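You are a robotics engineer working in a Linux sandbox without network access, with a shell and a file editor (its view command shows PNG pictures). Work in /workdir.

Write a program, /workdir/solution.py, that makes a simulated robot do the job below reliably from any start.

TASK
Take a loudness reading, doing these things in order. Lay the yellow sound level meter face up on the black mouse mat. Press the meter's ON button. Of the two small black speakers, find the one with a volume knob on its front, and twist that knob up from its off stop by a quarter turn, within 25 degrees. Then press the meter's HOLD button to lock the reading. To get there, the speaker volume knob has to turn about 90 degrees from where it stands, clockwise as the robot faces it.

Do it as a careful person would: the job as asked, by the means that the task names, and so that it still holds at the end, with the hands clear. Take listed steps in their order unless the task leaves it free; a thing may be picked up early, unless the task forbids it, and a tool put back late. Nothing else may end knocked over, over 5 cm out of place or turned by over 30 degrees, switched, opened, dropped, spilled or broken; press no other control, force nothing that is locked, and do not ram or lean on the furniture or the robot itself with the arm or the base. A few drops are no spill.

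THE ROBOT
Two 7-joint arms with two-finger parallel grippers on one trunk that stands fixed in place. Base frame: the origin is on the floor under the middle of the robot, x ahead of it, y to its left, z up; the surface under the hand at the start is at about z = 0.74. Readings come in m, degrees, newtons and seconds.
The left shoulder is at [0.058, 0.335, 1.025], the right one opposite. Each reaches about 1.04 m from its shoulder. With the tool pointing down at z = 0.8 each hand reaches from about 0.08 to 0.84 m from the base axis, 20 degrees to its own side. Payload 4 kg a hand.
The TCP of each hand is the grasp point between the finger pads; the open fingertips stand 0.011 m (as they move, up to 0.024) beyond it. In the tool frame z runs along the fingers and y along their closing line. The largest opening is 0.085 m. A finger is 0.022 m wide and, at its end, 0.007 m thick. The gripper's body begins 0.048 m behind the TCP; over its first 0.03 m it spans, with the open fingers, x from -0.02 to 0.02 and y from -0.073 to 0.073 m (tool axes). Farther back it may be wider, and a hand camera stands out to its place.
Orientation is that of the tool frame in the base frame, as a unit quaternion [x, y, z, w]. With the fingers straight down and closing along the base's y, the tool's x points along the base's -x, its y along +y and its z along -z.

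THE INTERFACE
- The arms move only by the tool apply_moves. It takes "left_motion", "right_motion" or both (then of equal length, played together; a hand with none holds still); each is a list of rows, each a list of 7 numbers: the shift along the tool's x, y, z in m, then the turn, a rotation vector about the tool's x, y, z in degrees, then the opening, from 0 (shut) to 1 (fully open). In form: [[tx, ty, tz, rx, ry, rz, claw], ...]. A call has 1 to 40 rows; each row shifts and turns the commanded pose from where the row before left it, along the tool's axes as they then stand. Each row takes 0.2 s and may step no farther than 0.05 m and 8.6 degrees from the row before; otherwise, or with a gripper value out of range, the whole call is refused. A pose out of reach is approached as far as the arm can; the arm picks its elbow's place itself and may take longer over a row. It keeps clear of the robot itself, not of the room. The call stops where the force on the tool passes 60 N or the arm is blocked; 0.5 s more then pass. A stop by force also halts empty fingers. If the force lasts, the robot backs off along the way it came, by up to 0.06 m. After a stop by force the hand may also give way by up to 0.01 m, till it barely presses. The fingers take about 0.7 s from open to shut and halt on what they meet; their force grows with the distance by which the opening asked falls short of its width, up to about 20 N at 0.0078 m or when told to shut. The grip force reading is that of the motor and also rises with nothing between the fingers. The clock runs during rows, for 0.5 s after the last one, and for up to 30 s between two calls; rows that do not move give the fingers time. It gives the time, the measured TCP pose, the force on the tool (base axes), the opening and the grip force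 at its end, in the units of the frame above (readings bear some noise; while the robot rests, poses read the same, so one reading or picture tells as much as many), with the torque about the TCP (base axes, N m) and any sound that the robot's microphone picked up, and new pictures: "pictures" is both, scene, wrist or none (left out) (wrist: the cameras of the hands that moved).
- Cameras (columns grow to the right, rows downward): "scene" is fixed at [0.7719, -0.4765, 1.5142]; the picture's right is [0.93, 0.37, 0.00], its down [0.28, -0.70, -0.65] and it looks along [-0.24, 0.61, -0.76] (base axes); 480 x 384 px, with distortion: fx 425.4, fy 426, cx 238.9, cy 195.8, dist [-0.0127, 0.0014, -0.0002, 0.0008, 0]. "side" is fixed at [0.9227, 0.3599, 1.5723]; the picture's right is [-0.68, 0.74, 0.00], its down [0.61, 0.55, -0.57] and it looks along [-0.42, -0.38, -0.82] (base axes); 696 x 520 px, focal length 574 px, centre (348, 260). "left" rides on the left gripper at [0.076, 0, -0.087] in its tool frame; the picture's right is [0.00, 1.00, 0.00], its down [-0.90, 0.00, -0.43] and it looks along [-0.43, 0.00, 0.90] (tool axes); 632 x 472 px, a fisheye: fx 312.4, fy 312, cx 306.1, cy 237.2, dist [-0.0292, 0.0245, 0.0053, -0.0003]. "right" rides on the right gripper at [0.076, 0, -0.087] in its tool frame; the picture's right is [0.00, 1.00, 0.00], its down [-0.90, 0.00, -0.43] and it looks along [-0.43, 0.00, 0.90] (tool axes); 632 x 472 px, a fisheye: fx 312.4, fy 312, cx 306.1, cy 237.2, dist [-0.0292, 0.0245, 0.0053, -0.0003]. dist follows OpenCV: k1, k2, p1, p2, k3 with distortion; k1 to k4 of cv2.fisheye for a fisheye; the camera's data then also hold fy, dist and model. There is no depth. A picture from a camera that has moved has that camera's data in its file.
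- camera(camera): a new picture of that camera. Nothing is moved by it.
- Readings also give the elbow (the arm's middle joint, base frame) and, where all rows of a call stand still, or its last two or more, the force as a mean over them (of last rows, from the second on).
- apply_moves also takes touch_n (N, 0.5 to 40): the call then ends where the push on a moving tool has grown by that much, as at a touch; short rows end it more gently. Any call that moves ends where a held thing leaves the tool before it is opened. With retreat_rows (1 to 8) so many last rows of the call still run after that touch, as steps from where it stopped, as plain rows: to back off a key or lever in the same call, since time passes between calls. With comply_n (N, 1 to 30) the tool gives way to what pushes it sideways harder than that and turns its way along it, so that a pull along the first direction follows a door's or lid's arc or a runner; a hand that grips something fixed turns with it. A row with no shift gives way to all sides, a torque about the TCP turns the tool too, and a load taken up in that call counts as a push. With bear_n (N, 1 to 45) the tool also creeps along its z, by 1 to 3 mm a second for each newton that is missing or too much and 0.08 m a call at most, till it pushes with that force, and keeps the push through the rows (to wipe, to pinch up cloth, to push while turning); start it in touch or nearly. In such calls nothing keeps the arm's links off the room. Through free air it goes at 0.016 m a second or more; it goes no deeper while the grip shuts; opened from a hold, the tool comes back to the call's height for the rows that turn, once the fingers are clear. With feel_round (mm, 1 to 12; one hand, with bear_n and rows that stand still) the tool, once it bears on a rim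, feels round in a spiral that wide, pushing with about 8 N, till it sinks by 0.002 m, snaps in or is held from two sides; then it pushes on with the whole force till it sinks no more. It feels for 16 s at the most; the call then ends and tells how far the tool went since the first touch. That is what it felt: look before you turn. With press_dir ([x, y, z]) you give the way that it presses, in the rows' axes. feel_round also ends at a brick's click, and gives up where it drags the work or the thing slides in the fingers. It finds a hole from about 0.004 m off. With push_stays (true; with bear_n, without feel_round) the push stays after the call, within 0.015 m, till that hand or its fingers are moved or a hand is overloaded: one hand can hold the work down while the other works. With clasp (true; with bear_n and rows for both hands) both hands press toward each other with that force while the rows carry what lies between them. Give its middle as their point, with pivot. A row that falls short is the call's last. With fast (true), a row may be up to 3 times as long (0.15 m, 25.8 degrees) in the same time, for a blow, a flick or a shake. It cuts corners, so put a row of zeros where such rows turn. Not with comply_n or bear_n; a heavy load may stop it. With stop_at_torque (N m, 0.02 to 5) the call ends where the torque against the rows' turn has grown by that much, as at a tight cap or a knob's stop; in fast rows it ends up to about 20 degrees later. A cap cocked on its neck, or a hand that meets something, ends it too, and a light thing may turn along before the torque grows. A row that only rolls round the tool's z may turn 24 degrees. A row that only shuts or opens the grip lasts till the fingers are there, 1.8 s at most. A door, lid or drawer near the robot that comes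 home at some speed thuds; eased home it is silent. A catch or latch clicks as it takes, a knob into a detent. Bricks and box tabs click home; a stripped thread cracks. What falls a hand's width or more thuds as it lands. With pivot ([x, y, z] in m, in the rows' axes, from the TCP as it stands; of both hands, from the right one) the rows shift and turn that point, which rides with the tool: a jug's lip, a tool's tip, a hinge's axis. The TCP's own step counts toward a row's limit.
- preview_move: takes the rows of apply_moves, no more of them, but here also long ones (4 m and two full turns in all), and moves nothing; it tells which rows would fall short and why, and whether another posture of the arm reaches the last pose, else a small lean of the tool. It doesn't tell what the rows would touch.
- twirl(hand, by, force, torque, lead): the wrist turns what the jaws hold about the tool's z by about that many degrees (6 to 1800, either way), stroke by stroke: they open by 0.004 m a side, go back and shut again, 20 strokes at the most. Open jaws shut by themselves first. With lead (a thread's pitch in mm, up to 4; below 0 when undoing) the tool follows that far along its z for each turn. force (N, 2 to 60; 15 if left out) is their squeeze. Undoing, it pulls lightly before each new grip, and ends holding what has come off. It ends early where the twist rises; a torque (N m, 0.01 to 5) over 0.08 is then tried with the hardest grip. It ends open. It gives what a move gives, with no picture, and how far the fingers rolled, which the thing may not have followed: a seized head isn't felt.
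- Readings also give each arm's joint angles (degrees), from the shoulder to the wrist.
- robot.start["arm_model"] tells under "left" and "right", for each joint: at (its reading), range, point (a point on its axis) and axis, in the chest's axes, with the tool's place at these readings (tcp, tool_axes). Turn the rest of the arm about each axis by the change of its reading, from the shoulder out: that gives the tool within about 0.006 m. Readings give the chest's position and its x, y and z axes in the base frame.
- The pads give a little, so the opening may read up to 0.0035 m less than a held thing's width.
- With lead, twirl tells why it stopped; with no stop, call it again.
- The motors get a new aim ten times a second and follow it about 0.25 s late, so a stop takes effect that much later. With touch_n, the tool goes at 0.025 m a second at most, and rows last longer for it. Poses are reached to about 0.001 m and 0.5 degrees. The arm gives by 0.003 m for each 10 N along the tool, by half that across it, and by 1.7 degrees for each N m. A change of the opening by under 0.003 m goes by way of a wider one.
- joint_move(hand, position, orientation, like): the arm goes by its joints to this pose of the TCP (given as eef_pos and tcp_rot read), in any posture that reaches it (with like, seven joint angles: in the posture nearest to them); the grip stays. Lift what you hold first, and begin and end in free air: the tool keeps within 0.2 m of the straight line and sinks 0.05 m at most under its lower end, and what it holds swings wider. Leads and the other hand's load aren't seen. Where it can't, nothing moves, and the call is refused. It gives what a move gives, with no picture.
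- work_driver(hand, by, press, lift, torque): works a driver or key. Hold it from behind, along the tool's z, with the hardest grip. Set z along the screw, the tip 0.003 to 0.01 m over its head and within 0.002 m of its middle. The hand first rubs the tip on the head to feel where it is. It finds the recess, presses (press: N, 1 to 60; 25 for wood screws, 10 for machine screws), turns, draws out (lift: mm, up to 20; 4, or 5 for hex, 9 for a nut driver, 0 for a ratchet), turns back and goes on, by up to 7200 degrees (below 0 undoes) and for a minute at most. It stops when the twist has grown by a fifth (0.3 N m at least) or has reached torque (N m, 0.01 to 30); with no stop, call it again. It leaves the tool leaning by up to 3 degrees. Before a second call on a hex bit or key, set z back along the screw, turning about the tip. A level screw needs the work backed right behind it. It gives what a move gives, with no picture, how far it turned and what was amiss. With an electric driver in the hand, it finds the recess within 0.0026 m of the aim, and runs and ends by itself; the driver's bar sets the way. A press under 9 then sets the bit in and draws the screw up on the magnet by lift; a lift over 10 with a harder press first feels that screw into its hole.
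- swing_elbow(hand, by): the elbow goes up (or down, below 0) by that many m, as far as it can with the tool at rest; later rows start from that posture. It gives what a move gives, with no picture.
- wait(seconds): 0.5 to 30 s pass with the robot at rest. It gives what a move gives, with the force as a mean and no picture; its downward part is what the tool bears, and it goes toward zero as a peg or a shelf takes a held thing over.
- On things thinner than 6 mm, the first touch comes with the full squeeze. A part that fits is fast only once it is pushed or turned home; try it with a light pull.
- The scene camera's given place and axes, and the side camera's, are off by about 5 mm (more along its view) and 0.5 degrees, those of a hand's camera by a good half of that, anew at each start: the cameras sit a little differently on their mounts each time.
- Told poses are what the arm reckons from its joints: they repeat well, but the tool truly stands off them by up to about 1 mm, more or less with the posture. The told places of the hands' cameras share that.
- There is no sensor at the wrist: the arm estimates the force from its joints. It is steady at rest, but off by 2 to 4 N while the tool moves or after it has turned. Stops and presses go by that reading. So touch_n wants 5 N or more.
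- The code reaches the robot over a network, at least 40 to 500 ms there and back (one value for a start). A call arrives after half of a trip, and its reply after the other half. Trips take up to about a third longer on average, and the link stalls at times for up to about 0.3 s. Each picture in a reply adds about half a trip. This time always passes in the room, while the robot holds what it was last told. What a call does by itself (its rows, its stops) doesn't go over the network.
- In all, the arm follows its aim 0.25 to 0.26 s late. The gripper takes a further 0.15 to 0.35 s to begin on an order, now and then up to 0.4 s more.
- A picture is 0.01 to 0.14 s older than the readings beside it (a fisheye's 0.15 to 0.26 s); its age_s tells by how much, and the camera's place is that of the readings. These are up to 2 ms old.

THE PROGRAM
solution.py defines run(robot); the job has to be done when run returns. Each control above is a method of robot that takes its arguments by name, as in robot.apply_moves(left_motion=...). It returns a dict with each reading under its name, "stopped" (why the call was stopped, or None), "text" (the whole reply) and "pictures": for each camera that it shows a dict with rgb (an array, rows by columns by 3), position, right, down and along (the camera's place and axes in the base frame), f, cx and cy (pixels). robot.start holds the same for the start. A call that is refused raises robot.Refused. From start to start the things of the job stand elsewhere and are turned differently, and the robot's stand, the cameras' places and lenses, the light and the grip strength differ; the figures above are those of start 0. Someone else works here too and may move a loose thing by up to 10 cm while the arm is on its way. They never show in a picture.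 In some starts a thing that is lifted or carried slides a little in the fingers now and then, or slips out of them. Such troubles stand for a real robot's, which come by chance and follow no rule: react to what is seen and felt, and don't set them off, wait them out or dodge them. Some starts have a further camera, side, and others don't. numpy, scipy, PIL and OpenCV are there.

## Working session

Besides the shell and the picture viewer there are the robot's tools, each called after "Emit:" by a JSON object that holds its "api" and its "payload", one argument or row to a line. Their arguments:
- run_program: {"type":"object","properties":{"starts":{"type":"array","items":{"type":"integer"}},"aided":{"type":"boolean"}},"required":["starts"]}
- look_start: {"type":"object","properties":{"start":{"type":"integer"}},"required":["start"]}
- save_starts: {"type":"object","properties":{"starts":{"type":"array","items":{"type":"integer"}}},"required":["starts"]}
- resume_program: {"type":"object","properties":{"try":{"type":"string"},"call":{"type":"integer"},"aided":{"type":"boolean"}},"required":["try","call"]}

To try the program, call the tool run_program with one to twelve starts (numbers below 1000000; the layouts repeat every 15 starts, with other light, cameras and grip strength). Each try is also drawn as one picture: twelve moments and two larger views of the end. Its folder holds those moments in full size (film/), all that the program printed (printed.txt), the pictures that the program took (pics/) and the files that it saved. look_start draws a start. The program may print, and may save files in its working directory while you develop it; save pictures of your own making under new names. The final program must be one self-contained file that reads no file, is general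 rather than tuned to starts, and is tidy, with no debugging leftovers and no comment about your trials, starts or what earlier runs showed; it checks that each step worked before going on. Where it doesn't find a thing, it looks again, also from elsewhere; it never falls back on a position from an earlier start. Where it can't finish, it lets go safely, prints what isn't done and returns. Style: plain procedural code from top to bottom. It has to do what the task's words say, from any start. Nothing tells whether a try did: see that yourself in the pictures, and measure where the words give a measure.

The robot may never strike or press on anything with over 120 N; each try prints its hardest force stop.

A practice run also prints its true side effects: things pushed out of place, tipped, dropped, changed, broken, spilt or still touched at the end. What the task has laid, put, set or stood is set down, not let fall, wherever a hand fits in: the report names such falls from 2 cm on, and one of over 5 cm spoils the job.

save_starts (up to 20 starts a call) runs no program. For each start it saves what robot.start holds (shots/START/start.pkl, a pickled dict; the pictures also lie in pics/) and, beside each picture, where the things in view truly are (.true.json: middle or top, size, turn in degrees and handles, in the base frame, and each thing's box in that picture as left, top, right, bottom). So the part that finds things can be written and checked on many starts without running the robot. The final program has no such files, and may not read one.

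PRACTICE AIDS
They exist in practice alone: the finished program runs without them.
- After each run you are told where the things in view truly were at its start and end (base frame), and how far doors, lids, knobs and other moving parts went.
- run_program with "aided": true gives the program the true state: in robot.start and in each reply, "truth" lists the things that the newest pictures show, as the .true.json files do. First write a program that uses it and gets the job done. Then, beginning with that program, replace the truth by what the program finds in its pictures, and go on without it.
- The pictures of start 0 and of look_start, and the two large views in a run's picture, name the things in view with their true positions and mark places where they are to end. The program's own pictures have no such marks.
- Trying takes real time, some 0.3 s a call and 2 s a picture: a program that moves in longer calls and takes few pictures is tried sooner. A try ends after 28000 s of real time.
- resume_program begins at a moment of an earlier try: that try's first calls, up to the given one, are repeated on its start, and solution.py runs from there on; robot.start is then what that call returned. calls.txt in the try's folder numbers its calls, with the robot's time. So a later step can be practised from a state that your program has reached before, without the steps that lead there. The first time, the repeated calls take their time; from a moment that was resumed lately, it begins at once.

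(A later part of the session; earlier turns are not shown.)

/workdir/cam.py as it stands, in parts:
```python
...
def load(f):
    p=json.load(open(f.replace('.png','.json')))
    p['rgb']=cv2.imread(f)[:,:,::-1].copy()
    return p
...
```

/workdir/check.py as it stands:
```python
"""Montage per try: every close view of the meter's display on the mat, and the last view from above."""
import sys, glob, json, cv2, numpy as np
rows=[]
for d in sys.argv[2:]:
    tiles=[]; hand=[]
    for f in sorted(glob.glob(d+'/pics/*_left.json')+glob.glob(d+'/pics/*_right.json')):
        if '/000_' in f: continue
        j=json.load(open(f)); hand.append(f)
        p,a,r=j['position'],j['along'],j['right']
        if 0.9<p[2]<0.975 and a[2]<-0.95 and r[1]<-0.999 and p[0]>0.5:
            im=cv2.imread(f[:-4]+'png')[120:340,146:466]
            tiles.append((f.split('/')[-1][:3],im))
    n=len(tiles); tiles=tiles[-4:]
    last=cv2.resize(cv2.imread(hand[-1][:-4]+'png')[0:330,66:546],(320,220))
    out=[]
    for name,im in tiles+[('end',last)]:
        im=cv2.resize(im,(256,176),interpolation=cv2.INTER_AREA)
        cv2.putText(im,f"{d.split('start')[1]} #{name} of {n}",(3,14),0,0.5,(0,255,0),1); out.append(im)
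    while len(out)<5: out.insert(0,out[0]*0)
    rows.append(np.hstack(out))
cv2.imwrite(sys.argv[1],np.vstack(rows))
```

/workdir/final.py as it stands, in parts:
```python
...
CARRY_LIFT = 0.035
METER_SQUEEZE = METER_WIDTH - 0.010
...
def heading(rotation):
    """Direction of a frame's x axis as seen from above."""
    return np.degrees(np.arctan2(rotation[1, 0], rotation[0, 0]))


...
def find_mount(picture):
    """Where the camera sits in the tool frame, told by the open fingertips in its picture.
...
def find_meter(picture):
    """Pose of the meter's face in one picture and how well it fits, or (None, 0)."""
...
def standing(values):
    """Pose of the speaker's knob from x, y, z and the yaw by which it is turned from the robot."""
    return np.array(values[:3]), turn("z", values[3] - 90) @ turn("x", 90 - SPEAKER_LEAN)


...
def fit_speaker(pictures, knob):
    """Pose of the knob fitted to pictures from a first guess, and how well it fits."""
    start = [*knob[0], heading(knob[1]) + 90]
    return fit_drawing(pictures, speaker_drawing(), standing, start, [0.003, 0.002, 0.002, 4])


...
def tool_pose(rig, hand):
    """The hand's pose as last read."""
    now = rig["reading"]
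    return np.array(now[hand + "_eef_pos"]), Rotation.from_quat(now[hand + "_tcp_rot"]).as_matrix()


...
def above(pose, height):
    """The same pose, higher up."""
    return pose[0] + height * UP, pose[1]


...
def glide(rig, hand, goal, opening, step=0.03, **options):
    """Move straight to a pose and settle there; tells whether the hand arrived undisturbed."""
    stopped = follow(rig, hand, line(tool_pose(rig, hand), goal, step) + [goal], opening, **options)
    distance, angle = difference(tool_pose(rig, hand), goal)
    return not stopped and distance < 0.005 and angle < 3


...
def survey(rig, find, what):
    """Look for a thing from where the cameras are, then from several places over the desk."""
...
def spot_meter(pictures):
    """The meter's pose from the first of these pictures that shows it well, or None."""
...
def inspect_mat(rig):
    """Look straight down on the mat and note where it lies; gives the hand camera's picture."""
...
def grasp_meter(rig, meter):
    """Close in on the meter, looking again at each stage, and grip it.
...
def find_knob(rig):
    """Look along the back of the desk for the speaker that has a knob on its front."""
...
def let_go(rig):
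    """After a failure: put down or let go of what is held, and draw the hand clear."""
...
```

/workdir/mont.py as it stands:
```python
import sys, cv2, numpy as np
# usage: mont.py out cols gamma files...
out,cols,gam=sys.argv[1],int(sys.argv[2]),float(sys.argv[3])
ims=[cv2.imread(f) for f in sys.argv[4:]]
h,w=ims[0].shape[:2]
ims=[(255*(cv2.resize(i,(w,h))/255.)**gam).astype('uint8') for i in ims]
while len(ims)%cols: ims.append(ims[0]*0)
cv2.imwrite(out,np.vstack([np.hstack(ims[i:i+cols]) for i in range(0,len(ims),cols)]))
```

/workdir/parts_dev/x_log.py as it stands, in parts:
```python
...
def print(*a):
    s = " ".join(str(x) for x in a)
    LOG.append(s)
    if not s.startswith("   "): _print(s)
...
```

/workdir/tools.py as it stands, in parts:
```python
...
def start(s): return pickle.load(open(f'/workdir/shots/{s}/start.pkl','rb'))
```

Emit:
{"api": "run_program", "payload": {
  "starts": [108,109,110,111,112,113,114]
}}

```text
start 108: the program ran to its end; ended at 178 s after 85 calls; force stops 0; side effects: none; picture: runs/023_start108/film.png
truly, at the start (base frame, m): sound level meter middle [0.46, 0.132, 0.754], turned -26.0 degrees; mouse mat middle [0.711, 0.006, 0.741], turned -90.0 degrees; meter power button middle [0.44, 0.092, 0.769], slid to -0.0 (shut 0.0, open 0.001); speaker volume knob middle [0.973, 0.052, 0.782], turned to 0.0 degrees (shut 0.0, open 270.0); meter hold button middle [0.453, 0.117, 0.769], slid to -0.0 (shut 0.0, open 0.001); blue usb stick middle [0.565, -0.175, 0.744], turned 10.0 degrees; play button middle [0.684, -0.228, 0.755], slid to -0.0 (shut 0.0, open 0.001); player volume knob middle [0.68, -0.256, 0.759], turned to 200.0 degrees (shut 0.0, open 270.0); music player middle [0.71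, -0.24, 0.747], turned -90.0 degrees; computer mouse middle [0.4, -0.35, 0.759], turned -90.0 degrees; player lead mini plug middle [0.764, -0.224, 0.747], turned -90.0 degrees; keyboard middle [0.615, 0.45, 0.753], turned -88.0 degrees; charging plug middle [0.801, -0.275, 0.743], turned 95.0 degrees; player lead middle [0.87, -0.126, 0.742]; yellow patch lead middle [0.707, -0.443, 0.743]; earbud cord middle [0.79, 0.204, 0.743]
truly, at the end (base frame, m): sound level meter middle [0.699, 0.002, 0.757], turned 0.0 degrees; mouse mat middle [0.711, 0.006, 0.741], turned -90.0 degrees; meter power button middle [0.699, -0.042, 0.772], slid to -0.0 (shut 0.0, open 0.001); speaker volume knob middle [0.972, 0.052, 0.782], turned to 91.1 degrees (shut 0.0, open 270.0); meter hold button middle [0.699, -0.014, 0.772], slid to -0.0 (shut 0.0, open 0.001); computer mouse middle [0.4, -0.35, 0.759], turned -90.0 degrees; blue usb stick middle [0.565, -0.175, 0.744], turned 10.0 degrees; play button middle [0.684, -0.228, 0.755], slid to -0.0 (shut 0.0, open 0.001); player volume knob middle [0.68, -0.256, 0.759], turned to 200.0 degrees (shut 0.0, open 270.0); right earbud middle [0.805, 0.154, 0.752], turned -90.0 degrees; music player middle [0.71, -0.24, 0.747], turned -90.0 degrees; yellow patch lead middle [0.707, -0.443, 0.743]; player lead mini plug middle [0.764, -0.224, 0.747], turned -90.0 degrees; earbud cord middle [0.79, 0.204, 0.743]; cord clip middle [0.823, 0.204, 0.744], turned -93.0 degrees; green patch lead middle [0.723, -0.575, 0.743]
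truly, parts that move: meter power button slides from 0 (shut) to 1 (open) mm: -0 at the start, -0 to -0 on the way, -0 at the end; speaker volume knob turns from 0 (shut) to 270 (open) degrees: 0 at the start, 0 to 91.1 on the way, 91.1 at the end; meter hold button slides from 0 (shut) to 1 (open) mm: -0 at the start, -0 to -0 on the way, -0 at the end; play button slides from 0 (shut) to 1 (open) mm: -0 at the start, -0 to -0 on the way, -0 at the end; player volume knob turns from 0 (shut) to 270 (open) degrees: 200 at the start, 200 to 200 on the way, 200 at the end; lamp arm turns from 0 (shut) to 70 (open) degrees: 0 at the start, 0 to 0 on the way, 0 at the end; fourth mixer level knob turns from 0 (shut) to 270 (open) degrees: 145 at the start, 145 to 145 on the way, 145 at the end; third mixer level knob turns from 0 (shut) to 270 (open) degrees: 268 at the start, 268 to 268 on the way, 268 at the end
Done: lay the meter on the mat.
Done: press ON.
Done: turn the speaker's knob up.
Done: press HOLD.

start 109: the program ran to its end; ended at 191 s after 96 calls; force stops 0; side effects: none; picture: runs/023_start109/film.png
truly, at the start (base frame, m): sound level meter middle [0.339, -0.076, 0.754], turned -160.0 degrees; mouse mat middle [0.549, 0.061, 0.741], turned -82.0 degrees; meter power button middle [0.323, -0.034, 0.769], slid to -0.0 (shut 0.0, open 0.001); speaker volume knob middle [0.923, 0.052, 0.782], turned to 0.0 degrees (shut 0.0, open 270.0); meter hold button middle [0.333, -0.061, 0.769], slid to -0.0 (shut 0.0, open 0.001); blue usb stick middle [0.515, -0.175, 0.744], turned 10.0 degrees; player volume knob middle [0.63, -0.256, 0.759], turned to 200.0 degrees (shut 0.0, open 270.0); play button middle [0.634, -0.228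, 0.755], slid to -0.0 (shut 0.0, open 0.001); music player middle [0.66, -0.24, 0.747], turned -90.0 degrees; computer mouse middle [0.35, -0.35, 0.759], turned -90.0 degrees; earbud cord middle [0.74, 0.204, 0.743]; player lead mini plug middle [0.714, -0.224, 0.747], turned -90.0 degrees; right earbud middle [0.755, 0.154, 0.752], turned -90.0 degrees; keyboard middle [0.565, 0.45, 0.753], turned -88.0 degrees; charging plug middle [0.751, -0.275, 0.743], turned 95.0 degrees; left earbud middle [0.802, 0.252, 0.753], turned -90.0 degrees
truly, at the end (base frame, m): sound level meter middle [0.533, 0.061, 0.757], turned -172.0 degrees; mouse mat middle [0.549, 0.061, 0.741], turned -82.0 degrees; meter power button middle [0.526, 0.105, 0.772], slid to -0.0 (shut 0.0, open 0.001); speaker volume knob middle [0.923, 0.053, 0.782], turned to 90.6 degrees (shut 0.0, open 270.0); meter hold button middle [0.53, 0.077, 0.772], slid to -0.0 (shut 0.0, open 0.001); computer mouse middle [0.35, -0.35, 0.759], turned -90.0 degrees; blue usb stick middle [0.515, -0.175, 0.744], turned 10.0 degrees; yellow patch lead middle [0.657, -0.443, 0.743]; green patch lead middle [0.673, -0.575, 0.743]; player volume knob middle [0.63, -0.256, 0.759], turned to 200.0 degrees (shut 0.0, open 270.0); play button middle [0.634, -0.228, 0.755], slid to -0.0 (shut 0.0, open 0.001); left plug of the green patch lead middle [0.737, -0.534, 0.745], turned -108.0 degrees; right earbud middle [0.755, 0.154, 0.752], turned -90.0 degrees; right plug of the yellow patch lead middle [0.747, -0.472, 0.745], turned -100.0 degrees; earbud cord middle [0.74, 0.204, 0.743]; music player middle [0.66, -0.24, 0.747], turned -90.0 degrees
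truly, parts that move: meter power button slides from 0 (shut) to 1 (open) mm: -0 at the start, -0 to -0 on the way, -0 at the end; speaker volume knob turns from 0 (shut) to 270 (open) degrees: 0 at the start, 0 to 90.7 on the way, 90.6 at the end; meter hold button slides from 0 (shut) to 1 (open) mm: -0 at the start, -0 to -0 on the way, -0 at the end; player volume knob turns from 0 (shut) to 270 (open) degrees: 200 at the start, 200 to 200 on the way, 200 at the end; play button slides from 0 (shut) to 1 (open) mm: -0 at the start, -0 to -0 on the way, -0 at the end; earbud power button slides from 0 (shut) to 1 (open) mm: -0 at the start, -0 to -0 on the way, -0 at the end; lamp arm turns from 0 (shut) to 70 (open) degrees: 0 at the start, 0 to 0 on the way, 0 at the end; fourth mixer level knob turns from 0 (shut) to 270 (open) degrees: 145 at the start, 145 to 145 on the way, 145 at the end
Done: lay the meter on the mat.
Done: press ON.
Done: turn the speaker's knob up.
Done: press HOLD.

start 110: the program ran to its end; ended at 149 s after 82 calls; force stops 0; side effects: none; picture: runs/023_start110/film.png
truly, at the start (base frame, m): sound level meter middle [0.467, -0.061, 0.754], turned 108.0 degrees; mouse mat middle [0.711, -0.044, 0.741], turned -90.0 degrees; meter power button middle [0.509, -0.047, 0.769], slid to -0.0 (shut 0.0, open 0.001); speaker volume knob middle [0.973, 0.002, 0.782], turned to 0.0 degrees (shut 0.0, open 270.0); meter hold button middle [0.482, -0.056, 0.769], slid to -0.0 (shut 0.0, open 0.001); blue usb stick middle [0.565, -0.225, 0.744], turned 10.0 degrees; keyboard middle [0.615, 0.4, 0.753], turned -88.0 degrees; play button middle [0.684, -0.278, 0.755], slid to -0.0 (shut 0.0, open 0.001);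 player volume knob middle [0.68, -0.306, 0.759], turned to 200.0 degrees (shut 0.0, open 270.0); computer mouse middle [0.4, -0.4, 0.759], turned -90.0 degrees; music player middle [0.71, -0.29, 0.747], turned -90.0 degrees; earbud cord middle [0.79, 0.154, 0.743]; right earbud middle [0.805, 0.104, 0.752], turned -90.0 degrees; cord clip middle [0.823, 0.154, 0.744], turned -93.0 degrees; player lead mini plug middle [0.764, -0.274, 0.747], turned -90.0 degrees; left earbud middle [0.852, 0.202, 0.753], turned -90.0 degrees
truly, at the end (base frame, m): sound level meter middle [0.696, -0.047, 0.757], turned 0.0 degrees; mouse mat middle [0.711, -0.044, 0.741], turned -90.0 degrees; meter power button middle [0.696, -0.091, 0.772], slid to -0.0 (shut 0.0, open 0.001); speaker volume knob middle [0.973, 0.001, 0.782], turned to 92.1 degrees (shut 0.0, open 270.0); meter hold button middle [0.696, -0.063, 0.772], slid to -0.0 (shut 0.0, open 0.001); computer mouse middle [0.4, -0.4, 0.759], turned -90.0 degrees; blue usb stick middle [0.565, -0.225, 0.744], turned 10.0 degrees; play button middle [0.684, -0.278, 0.755], slid to -0.0 (shut 0.0, open 0.001); player volume knob middle [0.68, -0.306, 0.759], turned to 200.0 degrees (shut 0.0, open 270.0); right earbud middle [0.805, 0.104, 0.752], turned -90.0 degrees; music player middle [0.71, -0.29, 0.747], turned -90.0 degrees; yellow patch lead middle [0.707, -0.493, 0.743]; earbud cord middle [0.79, 0.154, 0.743]; player lead mini plug middle [0.764, -0.274, 0.747], turned -90.0 degrees; cord clip middle [0.823, 0.154, 0.744], turned -93.0 degrees; player lead middle [0.87, -0.176, 0.742]
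truly, parts that move: meter power button slides from 0 (shut) to 1 (open) mm: -0 at the start, -0 to -0 on the way, -0 at the end; speaker volume knob turns from 0 (shut) to 270 (open) degrees: 0 at the start, 0 to 92.1 on the way, 92.1 at the end; meter hold button slides from 0 (shut) to 1 (open) mm: -0 at the start, -0 to -0 on the way, -0 at the end; play button slides from 0 (shut) to 1 (open) mm: -0 at the start, -0 to -0 on the way, -0 at the end; player volume knob turns from 0 (shut) to 270 (open) degrees: 200 at the start, 200 to 200 on the way, 200 at the end; earbud power button slides from 0 (shut) to 1 (open) mm: -0 at the start, -0 to -0 on the way, -0 at the end; lamp arm turns from 0 (shut) to 70 (open) degrees: 0 at the start, 0 to 0 on the way, 0 at the end; monitor power button slides from 0 (shut) to 1 (open) mm: -0 at the start, -0 to -0 on the way, -0 at the end
Done: lay the meter on the mat.
Done: press ON.
Done: turn the speaker's knob up.
Done: press HOLD.

start 111: the program ran to its end; ended at 170 s after 86 calls; force stops 0; side effects: none; picture: runs/023_start111/film.png
truly, at the start (base frame, m): sound level meter middle [0.301, 0.136, 0.754], turned 51.0 degrees; mouse mat middle [0.661, 0.006, 0.741], turned -90.0 degrees; meter power button middle [0.335, 0.108, 0.769], slid to -0.0 (shut 0.0, open 0.001); speaker volume knob middle [0.923, 0.052, 0.782], turned to 0.0 degrees (shut 0.0, open 270.0); meter hold button middle [0.313, 0.126, 0.769], slid to -0.0 (shut 0.0, open 0.001); keyboard middle [0.565, 0.45, 0.753], turned -88.0 degrees; blue usb stick middle [0.515, -0.175, 0.744], turned 10.0 degrees; play button middle [0.634, -0.228, 0.755], slid to -0.0 (shut 0.0, open 0.001); player volume knob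 middle [0.63, -0.256, 0.759], turned to 200.0 degrees (shut 0.0, open 270.0); music player middle [0.66, -0.24, 0.747], turned -90.0 degrees; player lead mini plug middle [0.714, -0.224, 0.747], turned -90.0 degrees; earbud cord middle [0.74, 0.204, 0.743]; left earbud middle [0.802, 0.253, 0.753], turned -90.0 degrees; right earbud middle [0.755, 0.155, 0.752], turned -90.0 degrees; earbud cord middle [0.799, 0.203, 0.744]; charging plug middle [0.751, -0.274, 0.743], turned 95.0 degrees
truly, at the end (base frame, m): sound level meter middle [0.646, 0.005, 0.757], turned 1.0 degrees; mouse mat middle [0.661, 0.006, 0.741], turned -90.0 degrees; meter power button middle [0.647, -0.039, 0.772], slid to -0.0 (shut 0.0, open 0.001); speaker volume knob middle [0.922, 0.055, 0.782], turned to 89.5 degrees (shut 0.0, open 270.0); meter hold button middle [0.646, -0.011, 0.772], slid to -0.0 (shut 0.0, open 0.001); keyboard middle [0.565, 0.45, 0.753], turned -88.0 degrees; blue usb stick middle [0.515, -0.175, 0.744], turned 10.0 degrees; play button middle [0.634, -0.228, 0.755], slid to -0.0 (shut 0.0, open 0.001); player volume knob middle [0.63, -0.256, 0.759], turned to 200.0 degrees (shut 0.0, open 270.0); music player middle [0.66, -0.24, 0.747], turned -90.0 degrees; right earbud middle [0.755, 0.155, 0.752], turned -90.0 degrees; player lead mini plug middle [0.714, -0.224, 0.747], turned -90.0 degrees; earbud cord middle [0.74, 0.204, 0.743]; cord clip middle [0.772, 0.204, 0.744], turned -93.0 degrees; player lead middle [0.82, -0.126, 0.742]; sponge middle [0.688, 0.69, 0.756]
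truly, parts that move: meter power button slides from 0 (shut) to 1 (open) mm: -0 at the start, -0 to -0 on the way, -0 at the end; speaker volume knob turns from 0 (shut) to 270 (open) degrees: 0 at the start, 0 to 89.6 on the way, 89.5 at the end; meter hold button slides from 0 (shut) to 1 (open) mm: -0 at the start, -0 to -0 on the way, -0 at the end; play button slides from 0 (shut) to 1 (open) mm: -0 at the start, -0 to -0 on the way, -0 at the end; player volume knob turns from 0 (shut) to 270 (open) degrees: 200 at the start, 200 to 200 on the way, 200 at the end; earbud power button slides from 0 (shut) to 1 (open) mm: -0 at the start, -0 to -0 on the way, -0 at the end; lamp button slides from 0 (shut) to 1 (open) mm: -0 at the start, -0 to -0 on the way, -0 at the end; lamp arm turns from 0 (shut) to 70 (open) degrees: 0 at the start, 0 to 0 on the way, 0 at the end
Done: lay the meter on the mat.
Done: press ON.
Done: turn the speaker's knob up.
Done: press HOLD.

start 112: the program ran to its end; ended at 162 s after 91 calls; force stops 0; side effects: none; picture: runs/023_start112/film.png
truly, at the start (base frame, m): sound level meter middle [0.376, -0.119, 0.754], turned 72.0 degrees; mouse mat middle [0.738, -0.018, 0.743], turned -1.0 degrees; meter power button middle [0.418, -0.133, 0.769], slid to -0.0 (shut 0.0, open 0.001); speaker volume knob middle [0.973, 0.052, 0.782], turned to 0.0 degrees (shut 0.0, open 270.0); meter hold button middle [0.391, -0.124, 0.769], slid to -0.0 (shut 0.0, open 0.001); blue usb stick middle [0.565, -0.175, 0.744], turned 10.0 degrees; player volume knob middle [0.68, -0.256, 0.759], turned to 200.0 degrees (shut 0.0, open 270.0); computer mouse middle [0.4, -0.35, 0.759], turned -90.0 degrees; play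 button middle [0.684, -0.228, 0.755], slid to -0.0 (shut 0.0, open 0.001); music player middle [0.71, -0.24, 0.747], turned -90.0 degrees; player lead mini plug middle [0.764, -0.224, 0.747], turned -90.0 degrees; yellow patch lead middle [0.707, -0.443, 0.743]; charging plug middle [0.801, -0.274, 0.743], turned 95.0 degrees; left plug of the yellow patch lead middle [0.822, -0.413, 0.745], turned -78.0 degrees; keyboard middle [0.615, 0.45, 0.753], turned -88.0 degrees; right plug of the yellow patch lead middle [0.797, -0.472, 0.745], turned -100.0 degrees
truly, at the end (base frame, m): sound level meter middle [0.709, -0.021, 0.757], turned 0.0 degrees; mouse mat middle [0.738, -0.018, 0.741], turned -1.0 degrees; meter power button middle [0.709, -0.065, 0.772], slid to -0.0 (shut 0.0, open 0.001); speaker volume knob middle [0.972, 0.052, 0.782], turned to 91.9 degrees (shut 0.0, open 270.0); meter hold button middle [0.709, -0.037, 0.772], slid to -0.0 (shut 0.0, open 0.001); computer mouse middle [0.4, -0.35, 0.759], turned -90.0 degrees; blue usb stick middle [0.565, -0.175, 0.744], turned 10.0 degrees; play button middle [0.684, -0.228, 0.755], slid to -0.0 (shut 0.0, open 0.001); player volume knob middle [0.68, -0.256, 0.759], turned to 200.0 degrees (shut 0.0, open 270.0); music player middle [0.71, -0.24, 0.747], turned -90.0 degrees; player lead mini plug middle [0.764, -0.224, 0.747], turned -90.0 degrees; right earbud middle [0.805, 0.155, 0.752], turned -90.0 degrees; earbud cord middle [0.79, 0.204, 0.743]; yellow patch lead middle [0.707, -0.443, 0.743]; player lead middle [0.871, -0.126, 0.742]; cord clip middle [0.822, 0.204, 0.744], turned -93.0 degrees
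truly, parts that move: meter power button slides from 0 (shut) to 1 (open) mm: -0 at the start, -0 to -0 on the way, -0 at the end; speaker volume knob turns from 0 (shut) to 270 (open) degrees: 0 at the start, 0 to 91.9 on the way, 91.9 at the end; meter hold button slides from 0 (shut) to 1 (open) mm: -0 at the start, -0 to -0 on the way, -0 at the end; player volume knob turns from 0 (shut) to 270 (open) degrees: 200 at the start, 200 to 200 on the way, 200 at the end; play button slides from 0 (shut) to 1 (open) mm: -0 at the start, -0 to -0 on the way, -0 at the end; lamp button slides from 0 (shut) to 1 (open) mm: -0 at the start, -0 to -0 on the way, -0 at the end; lamp arm turns from 0 (shut) to 70 (open) degrees: 0 at the start, 0 to 0 on the way, 0 at the end; monitor power button slides from 0 (shut) to 1 (open) mm: -0 at the start, -0 to -0 on the way, -0 at the end
Done: lay the meter on the mat.
Done: press ON.
Done: turn the speaker's knob up.
Done: press HOLD.

start 113: the program ran to its end; ended at 156 s after 85 calls; force stops 0; side effects: none; picture: runs/023_start113/film.png
truly, at the start (base frame, m): sound level meter middle [0.424, -0.126, 0.754], turned -79.0 degrees; mouse mat middle [0.733, 0.03, 0.741], turned -95.0 degrees; meter power button middle [0.38, -0.134, 0.769], slid to -0.0 (shut 0.0, open 0.001); speaker volume knob middle [0.973, 0.102, 0.782], turned to 0.0 degrees (shut 0.0, open 270.0); meter hold button middle [0.408, -0.129, 0.769], slid to -0.0 (shut 0.0, open 0.001); player volume knob middle [0.68, -0.206, 0.759], turned to 200.0 degrees (shut 0.0, open 270.0); play button middle [0.684, -0.178, 0.755], slid to -0.0 (shut 0.0, open 0.001); computer mouse middle [0.4, -0.3, 0.759], turned -90.0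 degrees; blue usb stick middle [0.565, -0.125, 0.744], turned 10.0 degrees; music player middle [0.71, -0.19, 0.747], turned -90.0 degrees; yellow patch lead middle [0.707, -0.393, 0.743]; player lead mini plug middle [0.764, -0.174, 0.747], turned -90.0 degrees; charging plug middle [0.801, -0.225, 0.743], turned 95.0 degrees; left plug of the yellow patch lead middle [0.822, -0.363, 0.745], turned -78.0 degrees; right plug of the yellow patch lead middle [0.797, -0.422, 0.745], turned -100.0 degrees; green patch lead middle [0.723, -0.525, 0.743]
truly, at the end (base frame, m): sound level meter middle [0.718, 0.035, 0.757], turned 174.0 degrees; mouse mat middle [0.733, 0.03, 0.741], turned -95.0 degrees; meter power button middle [0.723, 0.079, 0.772], slid to -0.0 (shut 0.0, open 0.001); speaker volume knob middle [0.974, 0.103, 0.782], turned to 90.8 degrees (shut 0.0, open 270.0); meter hold button middle [0.72, 0.051, 0.772], slid to -0.0 (shut 0.0, open 0.001); blue usb stick middle [0.565, -0.125, 0.744], turned 10.0 degrees; computer mouse middle [0.4, -0.3, 0.759], turned -90.0 degrees; play button middle [0.684, -0.178, 0.755], slid to -0.0 (shut 0.0, open 0.001); player volume knob middle [0.68, -0.206, 0.759], turned to 200.0 degrees (shut 0.0, open 270.0); music player middle [0.71, -0.19, 0.747], turned -90.0 degrees; player lead mini plug middle [0.764, -0.174, 0.747], turned -90.0 degrees; right earbud middle [0.805, 0.204, 0.752], turned -90.0 degrees; earbud cord middle [0.79, 0.254, 0.743]; player lead middle [0.87, -0.076, 0.742]; yellow patch lead middle [0.707, -0.393, 0.743]; green patch lead middle [0.723, -0.525, 0.743]
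truly, parts that move: meter power button slides from 0 (shut) to 1 (open) mm: -0 at the start, -0 to -0 on the way, -0 at the end; speaker volume knob turns from 0 (shut) to 270 (open) degrees: 0 at the start, 0 to 90.8 on the way, 90.8 at the end; meter hold button slides from 0 (shut) to 1 (open) mm: -0 at the start, -0 to -0 on the way, -0 at the end; player volume knob turns from 0 (shut) to 270 (open) degrees: 200 at the start, 200 to 200 on the way, 200 at the end; play button slides from 0 (shut) to 1 (open) mm: -0 at the start, -0 to -0 on the way, -0 at the end; top pedestal drawer slides from 0 (shut) to 455 (open) mm: 0 at the start, 0 to 0 on the way, 0 at the end; lamp arm turns from 0 (shut) to 70 (open) degrees: 0 at the start, 0 to 0 on the way, 0 at the end; fourth mixer level knob turns from 0 (shut) to 270 (open) degrees: 145 at the start, 145 to 145 on the way, 145 at the end
Done: lay the meter on the mat.
Done: press ON.
Done: turn the speaker's knob up.
Done: press HOLD.

start 114: the program ran to its end; ended at 157 s after 82 calls; force stops 0; side effects: none; picture: runs/023_start114/film.png
truly, at the start (base frame, m): sound level meter middle [0.506, 0.002, 0.754], turned 6.0 degrees; mouse mat middle [0.661, -0.044, 0.741], turned -90.0 degrees; meter power button middle [0.51, -0.042, 0.769], slid to -0.0 (shut 0.0, open 0.001); speaker volume knob middle [0.923, 0.002, 0.782], turned to 0.0 degrees (shut 0.0, open 270.0); meter hold button middle [0.507, -0.014, 0.769], slid to -0.0 (shut 0.0, open 0.001); blue usb stick middle [0.515, -0.225, 0.744], turned 10.0 degrees; play button middle [0.634, -0.278, 0.755], slid to -0.0 (shut 0.0, open 0.001); player volume knob middle [0.63, -0.306, 0.759], turned to 200.0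 degrees (shut 0.0, open 270.0); music player middle [0.66, -0.29, 0.747], turned -90.0 degrees; earbud cord middle [0.74, 0.154, 0.743]; player lead mini plug middle [0.714, -0.274, 0.747], turned -90.0 degrees; computer mouse middle [0.35, -0.4, 0.759], turned -90.0 degrees; right earbud middle [0.755, 0.104, 0.752], turned -90.0 degrees; keyboard middle [0.565, 0.4, 0.753], turned -88.0 degrees; left earbud middle [0.802, 0.202, 0.753], turned -90.0 degrees; charging plug middle [0.751, -0.325, 0.743], turned 95.0 degrees
truly, at the end (base frame, m): sound level meter middle [0.645, -0.05, 0.757], turned 1.0 degrees; mouse mat middle [0.661, -0.044, 0.741], turned -90.0 degrees; meter power button middle [0.645, -0.094, 0.772], slid to -0.0 (shut 0.0, open 0.001); speaker volume knob middle [0.923, 0.003, 0.782], turned to 91.6 degrees (shut 0.0, open 270.0); meter hold button middle [0.645, -0.066, 0.772], slid to -0.0 (shut 0.0, open 0.001); computer mouse middle [0.35, -0.4, 0.759], turned -90.0 degrees; blue usb stick middle [0.515, -0.225, 0.744], turned 10.0 degrees; yellow patch lead middle [0.657, -0.493, 0.743]; play button middle [0.634, -0.278, 0.755], slid to -0.0 (shut 0.0, open 0.001); player volume knob middle [0.63, -0.306, 0.759], turned to 200.0 degrees (shut 0.0, open 270.0); right earbud middle [0.755, 0.104, 0.752], turned -90.0 degrees; music player middle [0.66, -0.29, 0.747], turned -90.0 degrees; green patch lead middle [0.673, -0.625, 0.743]; earbud cord middle [0.74, 0.154, 0.743]; player lead mini plug middle [0.714, -0.274, 0.747], turned -90.0 degrees; cord clip middle [0.773, 0.154, 0.744], turned -93.0 degrees
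truly, parts that move: meter power button slides from 0 (shut) to 1 (open) mm: -0 at the start, -0 to -0 on the way, -0 at the end; speaker volume knob turns from 0 (shut) to 270 (open) degrees: 0 at the start, 0 to 91.7 on the way, 91.6 at the end; meter hold button slides from 0 (shut) to 1 (open) mm: -0 at the start, -0 to -0 on the way, -0 at the end; play button slides from 0 (shut) to 1 (open) mm: -0 at the start, -0 to -0 on the way, -0 at the end; player volume knob turns from 0 (shut) to 270 (open) degrees: 200 at the start, 200 to 200 on the way, 200 at the end; earbud power button slides from 0 (shut) to 1 (open) mm: -0 at the start, -0 to -0 on the way, -0 at the end; lamp arm turns from 0 (shut) to 70 (open) degrees: 0 at the start, 0 to 0 on the way, 0 at the end; lamp button slides from 0 (shut) to 1 (open) mm: -0 at the start, -0 to -0 on the way, -0 at the end
Done: lay the meter on the mat.
Done: press ON.
Done: turn the speaker's knob up.
Done: press HOLD.
```

```bash
cd /workdir; python3 check.py v/check.png runs/023_start*; cat runs/023_start109/calls.txt | sed -n '1,50p' | awk '{printf "%s:%s:%s ", $1,$2,$4}'; echo; ls runs/023_start109/pics | grep png | tr '\n' ' '; echo; for d in runs/02[23]_start*; do echo -n "$(basename $d):$(ls $d/pics | grep -c side.png) "; done
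```

```text
1:0.2:camera 2:0.9:camera 3:1.4:camera 4:6.9:joint_move 5:18.1:joint_move 6:19.5:apply_moves 7:19.8:camera 8:23.4:camera 9:23.9:camera 10:24.3:camera 11:32.6:joint_move 12:34.0:apply_moves 13:35.6:apply_moves 14:35.9:camera 15:38.4:apply_moves 16:38.7:camera 17:42.4:apply_moves 18:42.7:camera 19:43.2:camera 20:43.6:camera 21:46.1:apply_moves 22:48.1:joint_move 23:49.5:apply_moves 24:51.1:apply_moves 25:51.4:camera 26:53.9:apply_moves 27:54.2:camera 28:56.5:apply_moves 29:56.8:camera 30:59.9:apply_moves 31:62.1:apply_moves 32:63.9:apply_moves 33:66.9:apply_moves 34:67.2:camera 35:67.7:camera 36:68.2:camera 37:74.5:apply_moves 38:76.5:apply_moves 39:78.1:apply_moves 40:80.0:apply_moves 41:86.6:joint_move 42:88.0:apply_moves 43:88.3:camera 44:93.0:apply_moves 45:93.3:camera 46:96.8:apply_moves 47:98.2:apply_moves 48:99.4:apply_moves 49:100.8:apply_moves 50:102.0:apply_moves 
000_left.png 000_right.png 000_scene.png 000_side.png 001_left.png 002_scene.png 003_side.png 009_left.png 010_left.png 012_scene.png 013_side.png 018_left.png 021_left.png 023_left.png 024_scene.png 025_side.png 031_left.png 033_left.png 036_left.png 042_left.png 044_scene.png 045_side.png 055_left.png 058_left.png 068_left.png 073_left.png 077_left.png 079_left.png 089_left.png 099_left.png 104_left.png 106_left.png 115_left.png 120_left.png 
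022_start100:4 022_start101:4 022_start102:3 022_start103:4 022_start104:4 022_start105:3 022_start106:4 022_start107:3 023_start108:4 023_start109:5 023_start110:3 023_start111:4 023_start112:5 023_start113:4 023_start114:3 
```

View /workdir/v/check.png

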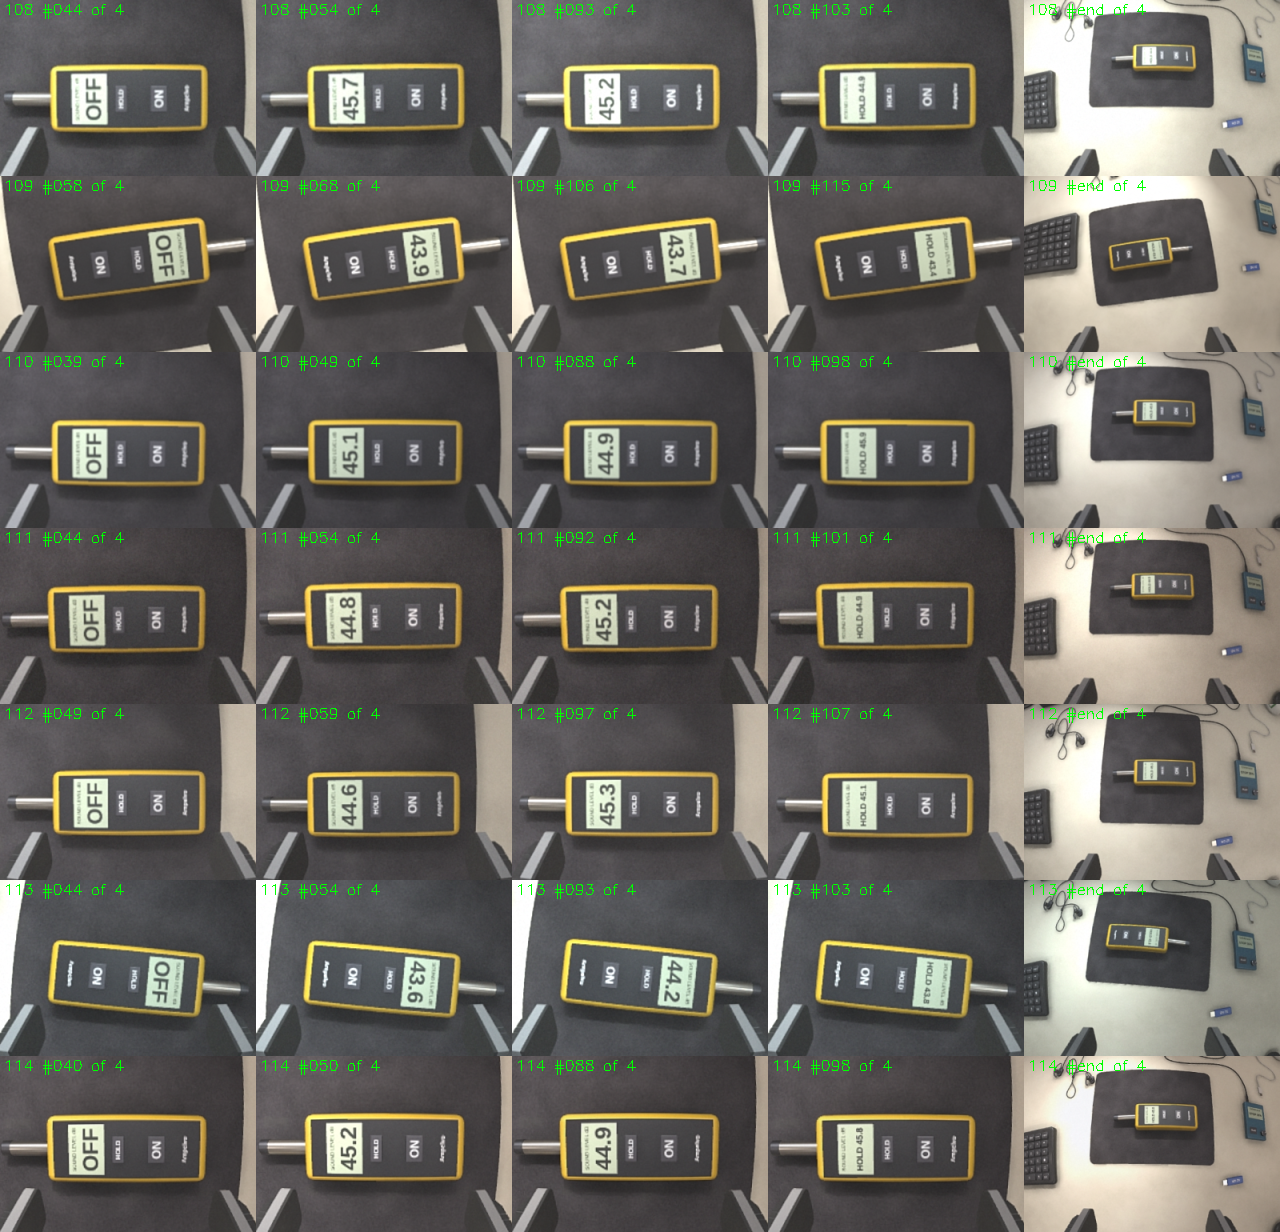

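```bash
cd /workdir; cat > /tmp/v1.py <<'E'


class Proxy:
    def __init__(self, robot, refuse):
        self.robot, self.refuse, self.n = robot, refuse, 0
        self.Refused = robot.Refused
        self.start = dict(robot.start, pictures={"scene": None})
    def joint_move(self, **k):
        self.n += 1
        if self.n in self.refuse:
            print("refusing joint move", self.n, k["hand"], np.round(k["position"], 2))
            raise self.Refused("test")
        print("joint move", self.n, k["hand"], np.round(k["position"], 2))
        return self.robot.joint_move(**k)
    def __getattr__(self, name):
        return getattr(self.robot, name)

_run = run
def run(robot):
    _run(Proxy(robot, (2,)))
E
cat final.py /tmp/v1.py > solution.py; python3 -m py_compile solution.py; head -5 runs/022_start104/calls.txt; python3 - <<'E'
import pickle
print([s for s in range(35) if 'side' not in pickle.load(open(f'/workdir/shots/{s}/start.pkl','rb'))['pictures']])
E
```

```text
1 0.1 s camera
2 0.4 s camera
3 0.6 s camera
4 5.3 s joint_move
5 11.8 s joint_move
[]
```

Emit:
{"api": "resume_program", "payload": {
  "try": "022_start104",
  "call": 4
}}

```text
start 104: the program ran to its end; ended at 167 s after 83 calls; force stops 0; side effects: none; picture: runs/024_start104/film.png
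truly, at the start (base frame, m): sound level meter middle [0.286, 0.217, 0.754], turned -128.0 degrees; mouse mat middle [0.661, 0.056, 0.741], turned -90.0 degrees; meter power button middle [0.251, 0.244, 0.769], slid to -0.0 (shut 0.0, open 0.001); speaker volume knob middle [0.923, 0.102, 0.782], turned to 0.0 degrees (shut 0.0, open 270.0); meter hold button middle [0.273, 0.227, 0.769], slid to -0.0 (shut 0.0, open 0.001); blue usb stick middle [0.515, -0.125, 0.744], turned 10.0 degrees; play button middle [0.634, -0.178, 0.755], slid to -0.0 (shut 0.0, open 0.001); player volume knob middle [0.63, -0.206, 0.759], turned to 200.0 degrees (shut 0.0, open 270.0); keyboard middle [0.565, 0.5, 0.753], turned -88.0 degrees; music player middle [0.66, -0.19, 0.747], turned -90.0 degrees; computer mouse middle [0.35, -0.3, 0.759], turned -90.0 degrees; player lead mini plug middle [0.714, -0.174, 0.747], turned -90.0 degrees; earbud cord middle [0.74, 0.254, 0.743]; charging plug middle [0.751, -0.224, 0.743], turned 95.0 degrees; player lead middle [0.82, -0.076, 0.742]; right earbud middle [0.755, 0.205, 0.752], turned -90.0 degrees
truly, at the end (base frame, m): sound level meter middle [0.644, 0.052, 0.757], turned 179.0 degrees; mouse mat middle [0.661, 0.056, 0.741], turned -90.0 degrees; meter power button middle [0.645, 0.097, 0.772], slid to -0.0 (shut 0.0, open 0.001); speaker volume knob middle [0.923, 0.106, 0.782], turned to 89.7 degrees (shut 0.0, open 270.0); meter hold button middle [0.645, 0.069, 0.772], slid to -0.0 (shut 0.0, open 0.001); keyboard middle [0.565, 0.5, 0.753], turned -88.0 degrees; blue usb stick middle [0.515, -0.125, 0.744], turned 10.0 degrees; play button middle [0.634, -0.178, 0.755], slid to -0.0 (shut 0.0, open 0.001); player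 volume knob middle [0.63, -0.206, 0.759], turned to 200.0 degrees (shut 0.0, open 270.0); right earbud middle [0.755, 0.205, 0.752], turned -90.0 degrees; music player middle [0.66, -0.19, 0.747], turned -90.0 degrees; earbud cord middle [0.74, 0.254, 0.743]; player lead mini plug middle [0.714, -0.174, 0.747], turned -90.0 degrees; cord clip middle [0.772, 0.254, 0.744], turned -93.0 degrees; player lead middle [0.82, -0.076, 0.742]; earbud cord middle [0.799, 0.253, 0.744]
truly, parts that move: meter power button slides from 0 (shut) to 1 (open) mm: -0 at the start, -0 to -0 on the way, -0 at the end; speaker volume knob turns from 0 (shut) to 270 (open) degrees: 0 at the start, 0 to 89.8 on the way, 89.7 at the end; meter hold button slides from 0 (shut) to 1 (open) mm: -0 at the start, -0 to -0 on the way, -0 at the end; play button slides from 0 (shut) to 1 (open) mm: -0 at the start, -0 to -0 on the way, -0 at the end; player volume knob turns from 0 (shut) to 270 (open) degrees: 200 at the start, 200 to 200 on the way, 200 at the end; earbud power button slides from 0 (shut) to 1 (open) mm: -0 at the start, -0 to -0 on the way, -0 at the end; fourth mixer level knob turns from 0 (shut) to 270 (open) degrees: 145 at the start, 145 to 145 on the way, 145 at the end; lamp arm turns from 0 (shut) to 70 (open) degrees: 0 at the start, 0 to 0 on the way, 0 at the end
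joint move 1 right [ 0.4  -0.48  0.98]
refusing joint move 2 left [0.5  0.06 0.98]
joint move 3 left [0.4  0.48 0.98]
joint move 4 right [0.27 0.23 0.95]
joint move 5 right [0.5  0.05 0.98]
Done: lay the meter on the mat.
Done: press ON.
joint move 6 right [0.62 0.05 0.96]
Done: turn the speaker's knob up.
joint move 7 right [0.5  0.06 0.98]
joint move 8 right [0.5  0.06 0.98]
Done: press HOLD.
```

```bash
cd /workdir; cat > /tmp/v2.py <<'E'


def run(robot):
    global search_speaker
    rig = {"robot": robot, "reading": robot.start, "hand": "left", "holding": False,
           "mounts": {}, "mat": None, "meter": None, "fixed cameras": ["scene"]}
    def state(what):
        r = rig["reading"]; h = rig["hand"]
        print(what, h, r[h + "_eef_pos"], r[h + "_gripper_width"], r["stopped"])
    state("begin")
    let_go(rig); state("let go of knob")
    def seek(pictures):
        state("lookout"); print("  meter seen:", spot_meter(pictures[:1]) is not None)
    try: survey(rig, seek, "thing")
    except RuntimeError as e: print(e)
    true_search = search_speaker
    def search_speaker(picture):
        place = true_search(picture)
        state("wall"); print("  speaker:", place is not None and (place.round(3), round(fit_speaker([picture], standing([*place, 0]))[1], 2)))
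    try: find_knob(rig)
    except RuntimeError as e: print(e)
    let_go(rig); state("let go after search")
    rig["mat"] = survey(rig, find_mat, "mat")
    meter = grasp_meter(rig, spot_meter([inspect_mat(rig)]))
    glide(rig, rig["hand"], above(tool_pose(rig, rig["hand"]), CARRY_LIFT), METER_SQUEEZE, step=0.01)
    state("holding")
    let_go(rig); state("let go of meter")
E
cat final.py /tmp/v2.py > solution.py; python3 -m py_compile solution.py
```

```text
(no output)
```

Emit:
{"api": "resume_program", "payload": {
  "try": "022_start100",
  "call": 54
}}

```text
start 100: the program ran to its end; ended at 210 s after 50 calls; force stops 0; side effects: none; picture: runs/025_start100/film.png
truly, at the start (base frame, m): sound level meter middle [0.363, -0.067, 0.754], turned -171.0 degrees; mouse mat middle [0.661, 0.006, 0.741], turned -90.0 degrees; meter power button middle [0.357, -0.023, 0.769], slid to -0.0 (shut 0.0, open 0.001); speaker volume knob middle [0.923, 0.052, 0.782], turned to 0.0 degrees (shut 0.0, open 270.0); meter hold button middle [0.361, -0.051, 0.769], slid to -0.0 (shut 0.0, open 0.001); blue usb stick middle [0.515, -0.175, 0.744], turned 10.0 degrees; player volume knob middle [0.63, -0.256, 0.759], turned to 200.0 degrees (shut 0.0, open 270.0); play button middle [0.634, -0.228, 0.755], slid to -0.0 (shut 0.0, open 0.001); music player middle [0.66, -0.24, 0.747], turned -90.0 degrees; computer mouse middle [0.35, -0.35, 0.759], turned -90.0 degrees; player lead mini plug middle [0.714, -0.224, 0.747], turned -90.0 degrees; earbud cord middle [0.74, 0.204, 0.743]; right earbud middle [0.755, 0.155, 0.752], turned -90.0 degrees; charging plug middle [0.751, -0.274, 0.743], turned 95.0 degrees; yellow patch lead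 middle [0.657, -0.443, 0.743]; cord clip middle [0.772, 0.204, 0.744], turned -93.0 degrees
truly, at the end (base frame, m): sound level meter middle [0.648, 0.008, 0.757], turned -180.0 degrees; mouse mat middle [0.661, 0.006, 0.741], turned -90.0 degrees; meter power button middle [0.648, 0.052, 0.772], slid to -0.0 (shut 0.0, open 0.001); speaker volume knob middle [0.923, 0.051, 0.782], turned to 1.2 degrees (shut 0.0, open 270.0); meter hold button middle [0.648, 0.024, 0.772], slid to -0.0 (shut 0.0, open 0.001); right earbud middle [0.755, 0.155, 0.752], turned -90.0 degrees; keyboard middle [0.565, 0.45, 0.753], turned -88.0 degrees; earbud cord middle [0.74, 0.204, 0.743]; cord clip middle [0.772, 0.204, 0.744], turned -93.0 degrees; earbud cord middle [0.799, 0.203, 0.744]; monitor power button middle [0.959, 0.065, 0.931], slid to -0.0 (shut 0.0, open 0.001); player lead middle [0.82, -0.126, 0.742]; player lead jack plug middle [0.864, -0.065, 0.745], turned 0.0 degrees; blue usb stick middle [0.515, -0.175, 0.744], turned 10.0 degrees; play button middle [0.634, -0.228, 0.755], slid to -0.0 (shut 0.0, open 0.001); lamp arm middle [0.906, -0.04, 1.147], turned to 0.0 degrees (shut 0.0, open 70.0)
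truly, parts that move: meter power button slides from 0 (shut) to 1 (open) mm: -0 at the start, -0 to -0 on the way, -0 at the end; speaker volume knob turns from 0 (shut) to 270 (open) degrees: 0 at the start, 0 to 1.2 on the way, 1.2 at the end; meter hold button slides from 0 (shut) to 1 (open) mm: -0 at the start, -0 to -0 on the way, -0 at the end; player volume knob turns from 0 (shut) to 270 (open) degrees: 200 at the start, 200 to 200 on the way, 200 at the end; play button slides from 0 (shut) to 1 (open) mm: -0 at the start, -0 to -0 on the way, -0 at the end; monitor power button slides from 0 (shut) to 1 (open) mm: -0 at the start, -0 to -0 on the way, -0 at the end; fourth mixer level knob turns from 0 (shut) to 270 (open) degrees: 145 at the start, 145 to 145 on the way, 145 at the end; third mixer level knob turns from 0 (shut) to 270 (open) degrees: 268 at the start, 268 to 268 on the way, 268 at the end
begin left [0.9032, 0.0542, 0.7921] 0.0232 None
let go of knob left [0.659, 0.0543, 0.959] 0.0365 None
lookout left [0.659, 0.0543, 0.959] 0.0365 None
  meter seen: False
lookout left [0.4002, -0.0005, 1.0505] 0.0851 None
  meter seen: False
lookout left [0.4002, 0.2201, 1.0499] 0.0851 None
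  meter seen: False
lookout left [0.5602, 0.0001, 1.0504] 0.0851 None
  meter seen: True
lookout right [0.4002, -0.2203, 1.0496] 0.0851 None
  meter seen: False
the thing was not found
wall right [0.62, 0.0499, 0.9599] 0.0851 None
  speaker: (array([0.915, 0.053, 0.791]), np.float64(0.84))
wall right [0.7, -0.0001, 0.9597] 0.0851 None
  speaker: (array([0.919, 0.053, 0.787]), np.float64(0.83))
wall right [0.66, 0.2499, 0.9603] 0.0851 None
  speaker: (array([0.937, 0.036, 0.771]), np.float64(0.75))
wall right [0.66, -0.2499, 0.9599] 0.0851 None
  speaker: (array([0.929, 0.059, 0.777]), np.float64(0.69))
no speaker with a knob was found
let go after search right [0.66, -0.2499, 0.9599] 0.0851 None
holding right [0.6484, 0.0293, 0.9556] 0.0414 None
let go of meter right [0.6483, 0.0293, 0.9553] 0.0414 None
```

```bash
cd /workdir; cp final.py solution.py; tail -22 runs/025_start100/calls.txt | tr '\n' ';'; echo; ls runs/025_start100/pics | grep png | tail -12 | tr '\n' ' '; cat > /tmp/w.py <<'E'
import sys, glob, json; sys.path.insert(0,'/workdir')
exec(open('/workdir/final.py').read())
fs=sorted(glob.glob('/workdir/runs/025_start100/pics/*_right.json'))[-5:]
for f in fs:
    j=json.load(open(f)); p={k:(np.array(v) if isinstance(v,list) else v) for k,v in j.items()}
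    p['rgb']=cv2.imread(f[:-4]+'png')[...,::-1].copy(); p['smooth']=cv2.GaussianBlur(p['rgb'].astype(np.float32),(0,0),0.8)
    y=p['right']; z=0.9025*p['along']-0.4307*p['down']; z/=np.linalg.norm(z); R=np.stack([np.cross(y,z),y,z],1)
    p['tool']=(p['position']-R@[0.076,0,-0.087],R); p['width']=0.0851
    m,l=find_meter(p)
    print(f[-14:],p['tool'][0].round(4),m and (m[0].round(4),round(heading(m[1]),1)),round(l,3),'mount',[np.round(x,4) for x in find_mount(p)])
E
python3 /tmp/w.py; python3 mont.py v/regrasp.png 2 0.8 $(ls runs/025_start100/pics/*_right.png | tail -4)
```

```text
83 169.2 s apply_moves;84 169.2 s camera;85 175.0 s joint_move;86 176.1 s apply_moves;87 176.2 s camera;88 178.6 s apply_moves;89 178.7 s camera;90 178.9 s camera;91 186.1 s joint_move;92 187.2 s apply_moves;93 187.3 s camera;94 196.7 s joint_move;95 197.9 s apply_moves;96 199.3 s apply_moves;97 199.3 s camera;98 201.5 s apply_moves;99 201.5 s camera;100 203.7 s apply_moves;101 203.8 s camera;102 207.4 s apply_moves;103 209.0 s apply_moves;104 210.1 s apply_moves;
091_right.png 092_scene.png 096_right.png 099_right.png 103_right.png 106_right.png 109_right.png 110_scene.png 113_right.png 118_right.png 120_right.png 122_right.png 109_right.json [ 0.6605 -0.2504  0.9602] None 0.0 mount [array([ 0.0719,  0.0026, -0.0782]), np.float64(0.6746)]
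113_right.json [ 5.046e-01 -7.000e-04  9.803e-01] (array([0.6528, 0.0325, 0.7695]), np.float64(-89.8)) 0.824 mount [array([ 0.0718,  0.0027, -0.0781]), np.float64(0.9683)]
118_right.json [0.6473 0.0285 0.878 ] (array([0.6445, 0.0265, 0.7695]), np.float64(-89.7)) 0.689 mount [array([ 0.0716,  0.0026, -0.0779]), np.float64(0.2619)]
120_right.json [0.6469 0.0298 0.8233] (array([0.6448, 0.031 , 0.7695]), np.float64(-89.3)) 0.613 mount [array([ 0.0842, -0.0034, -0.0918]), np.float64(0.0556)]
122_right.json [0.6483 0.0295 0.7926] (array([0.6473, 0.0324, 0.7695]), np.float64(90.2)) 0.555 mount [array([ 0.0764,  0.0006, -0.0831]), np.float64(0.254)]
```

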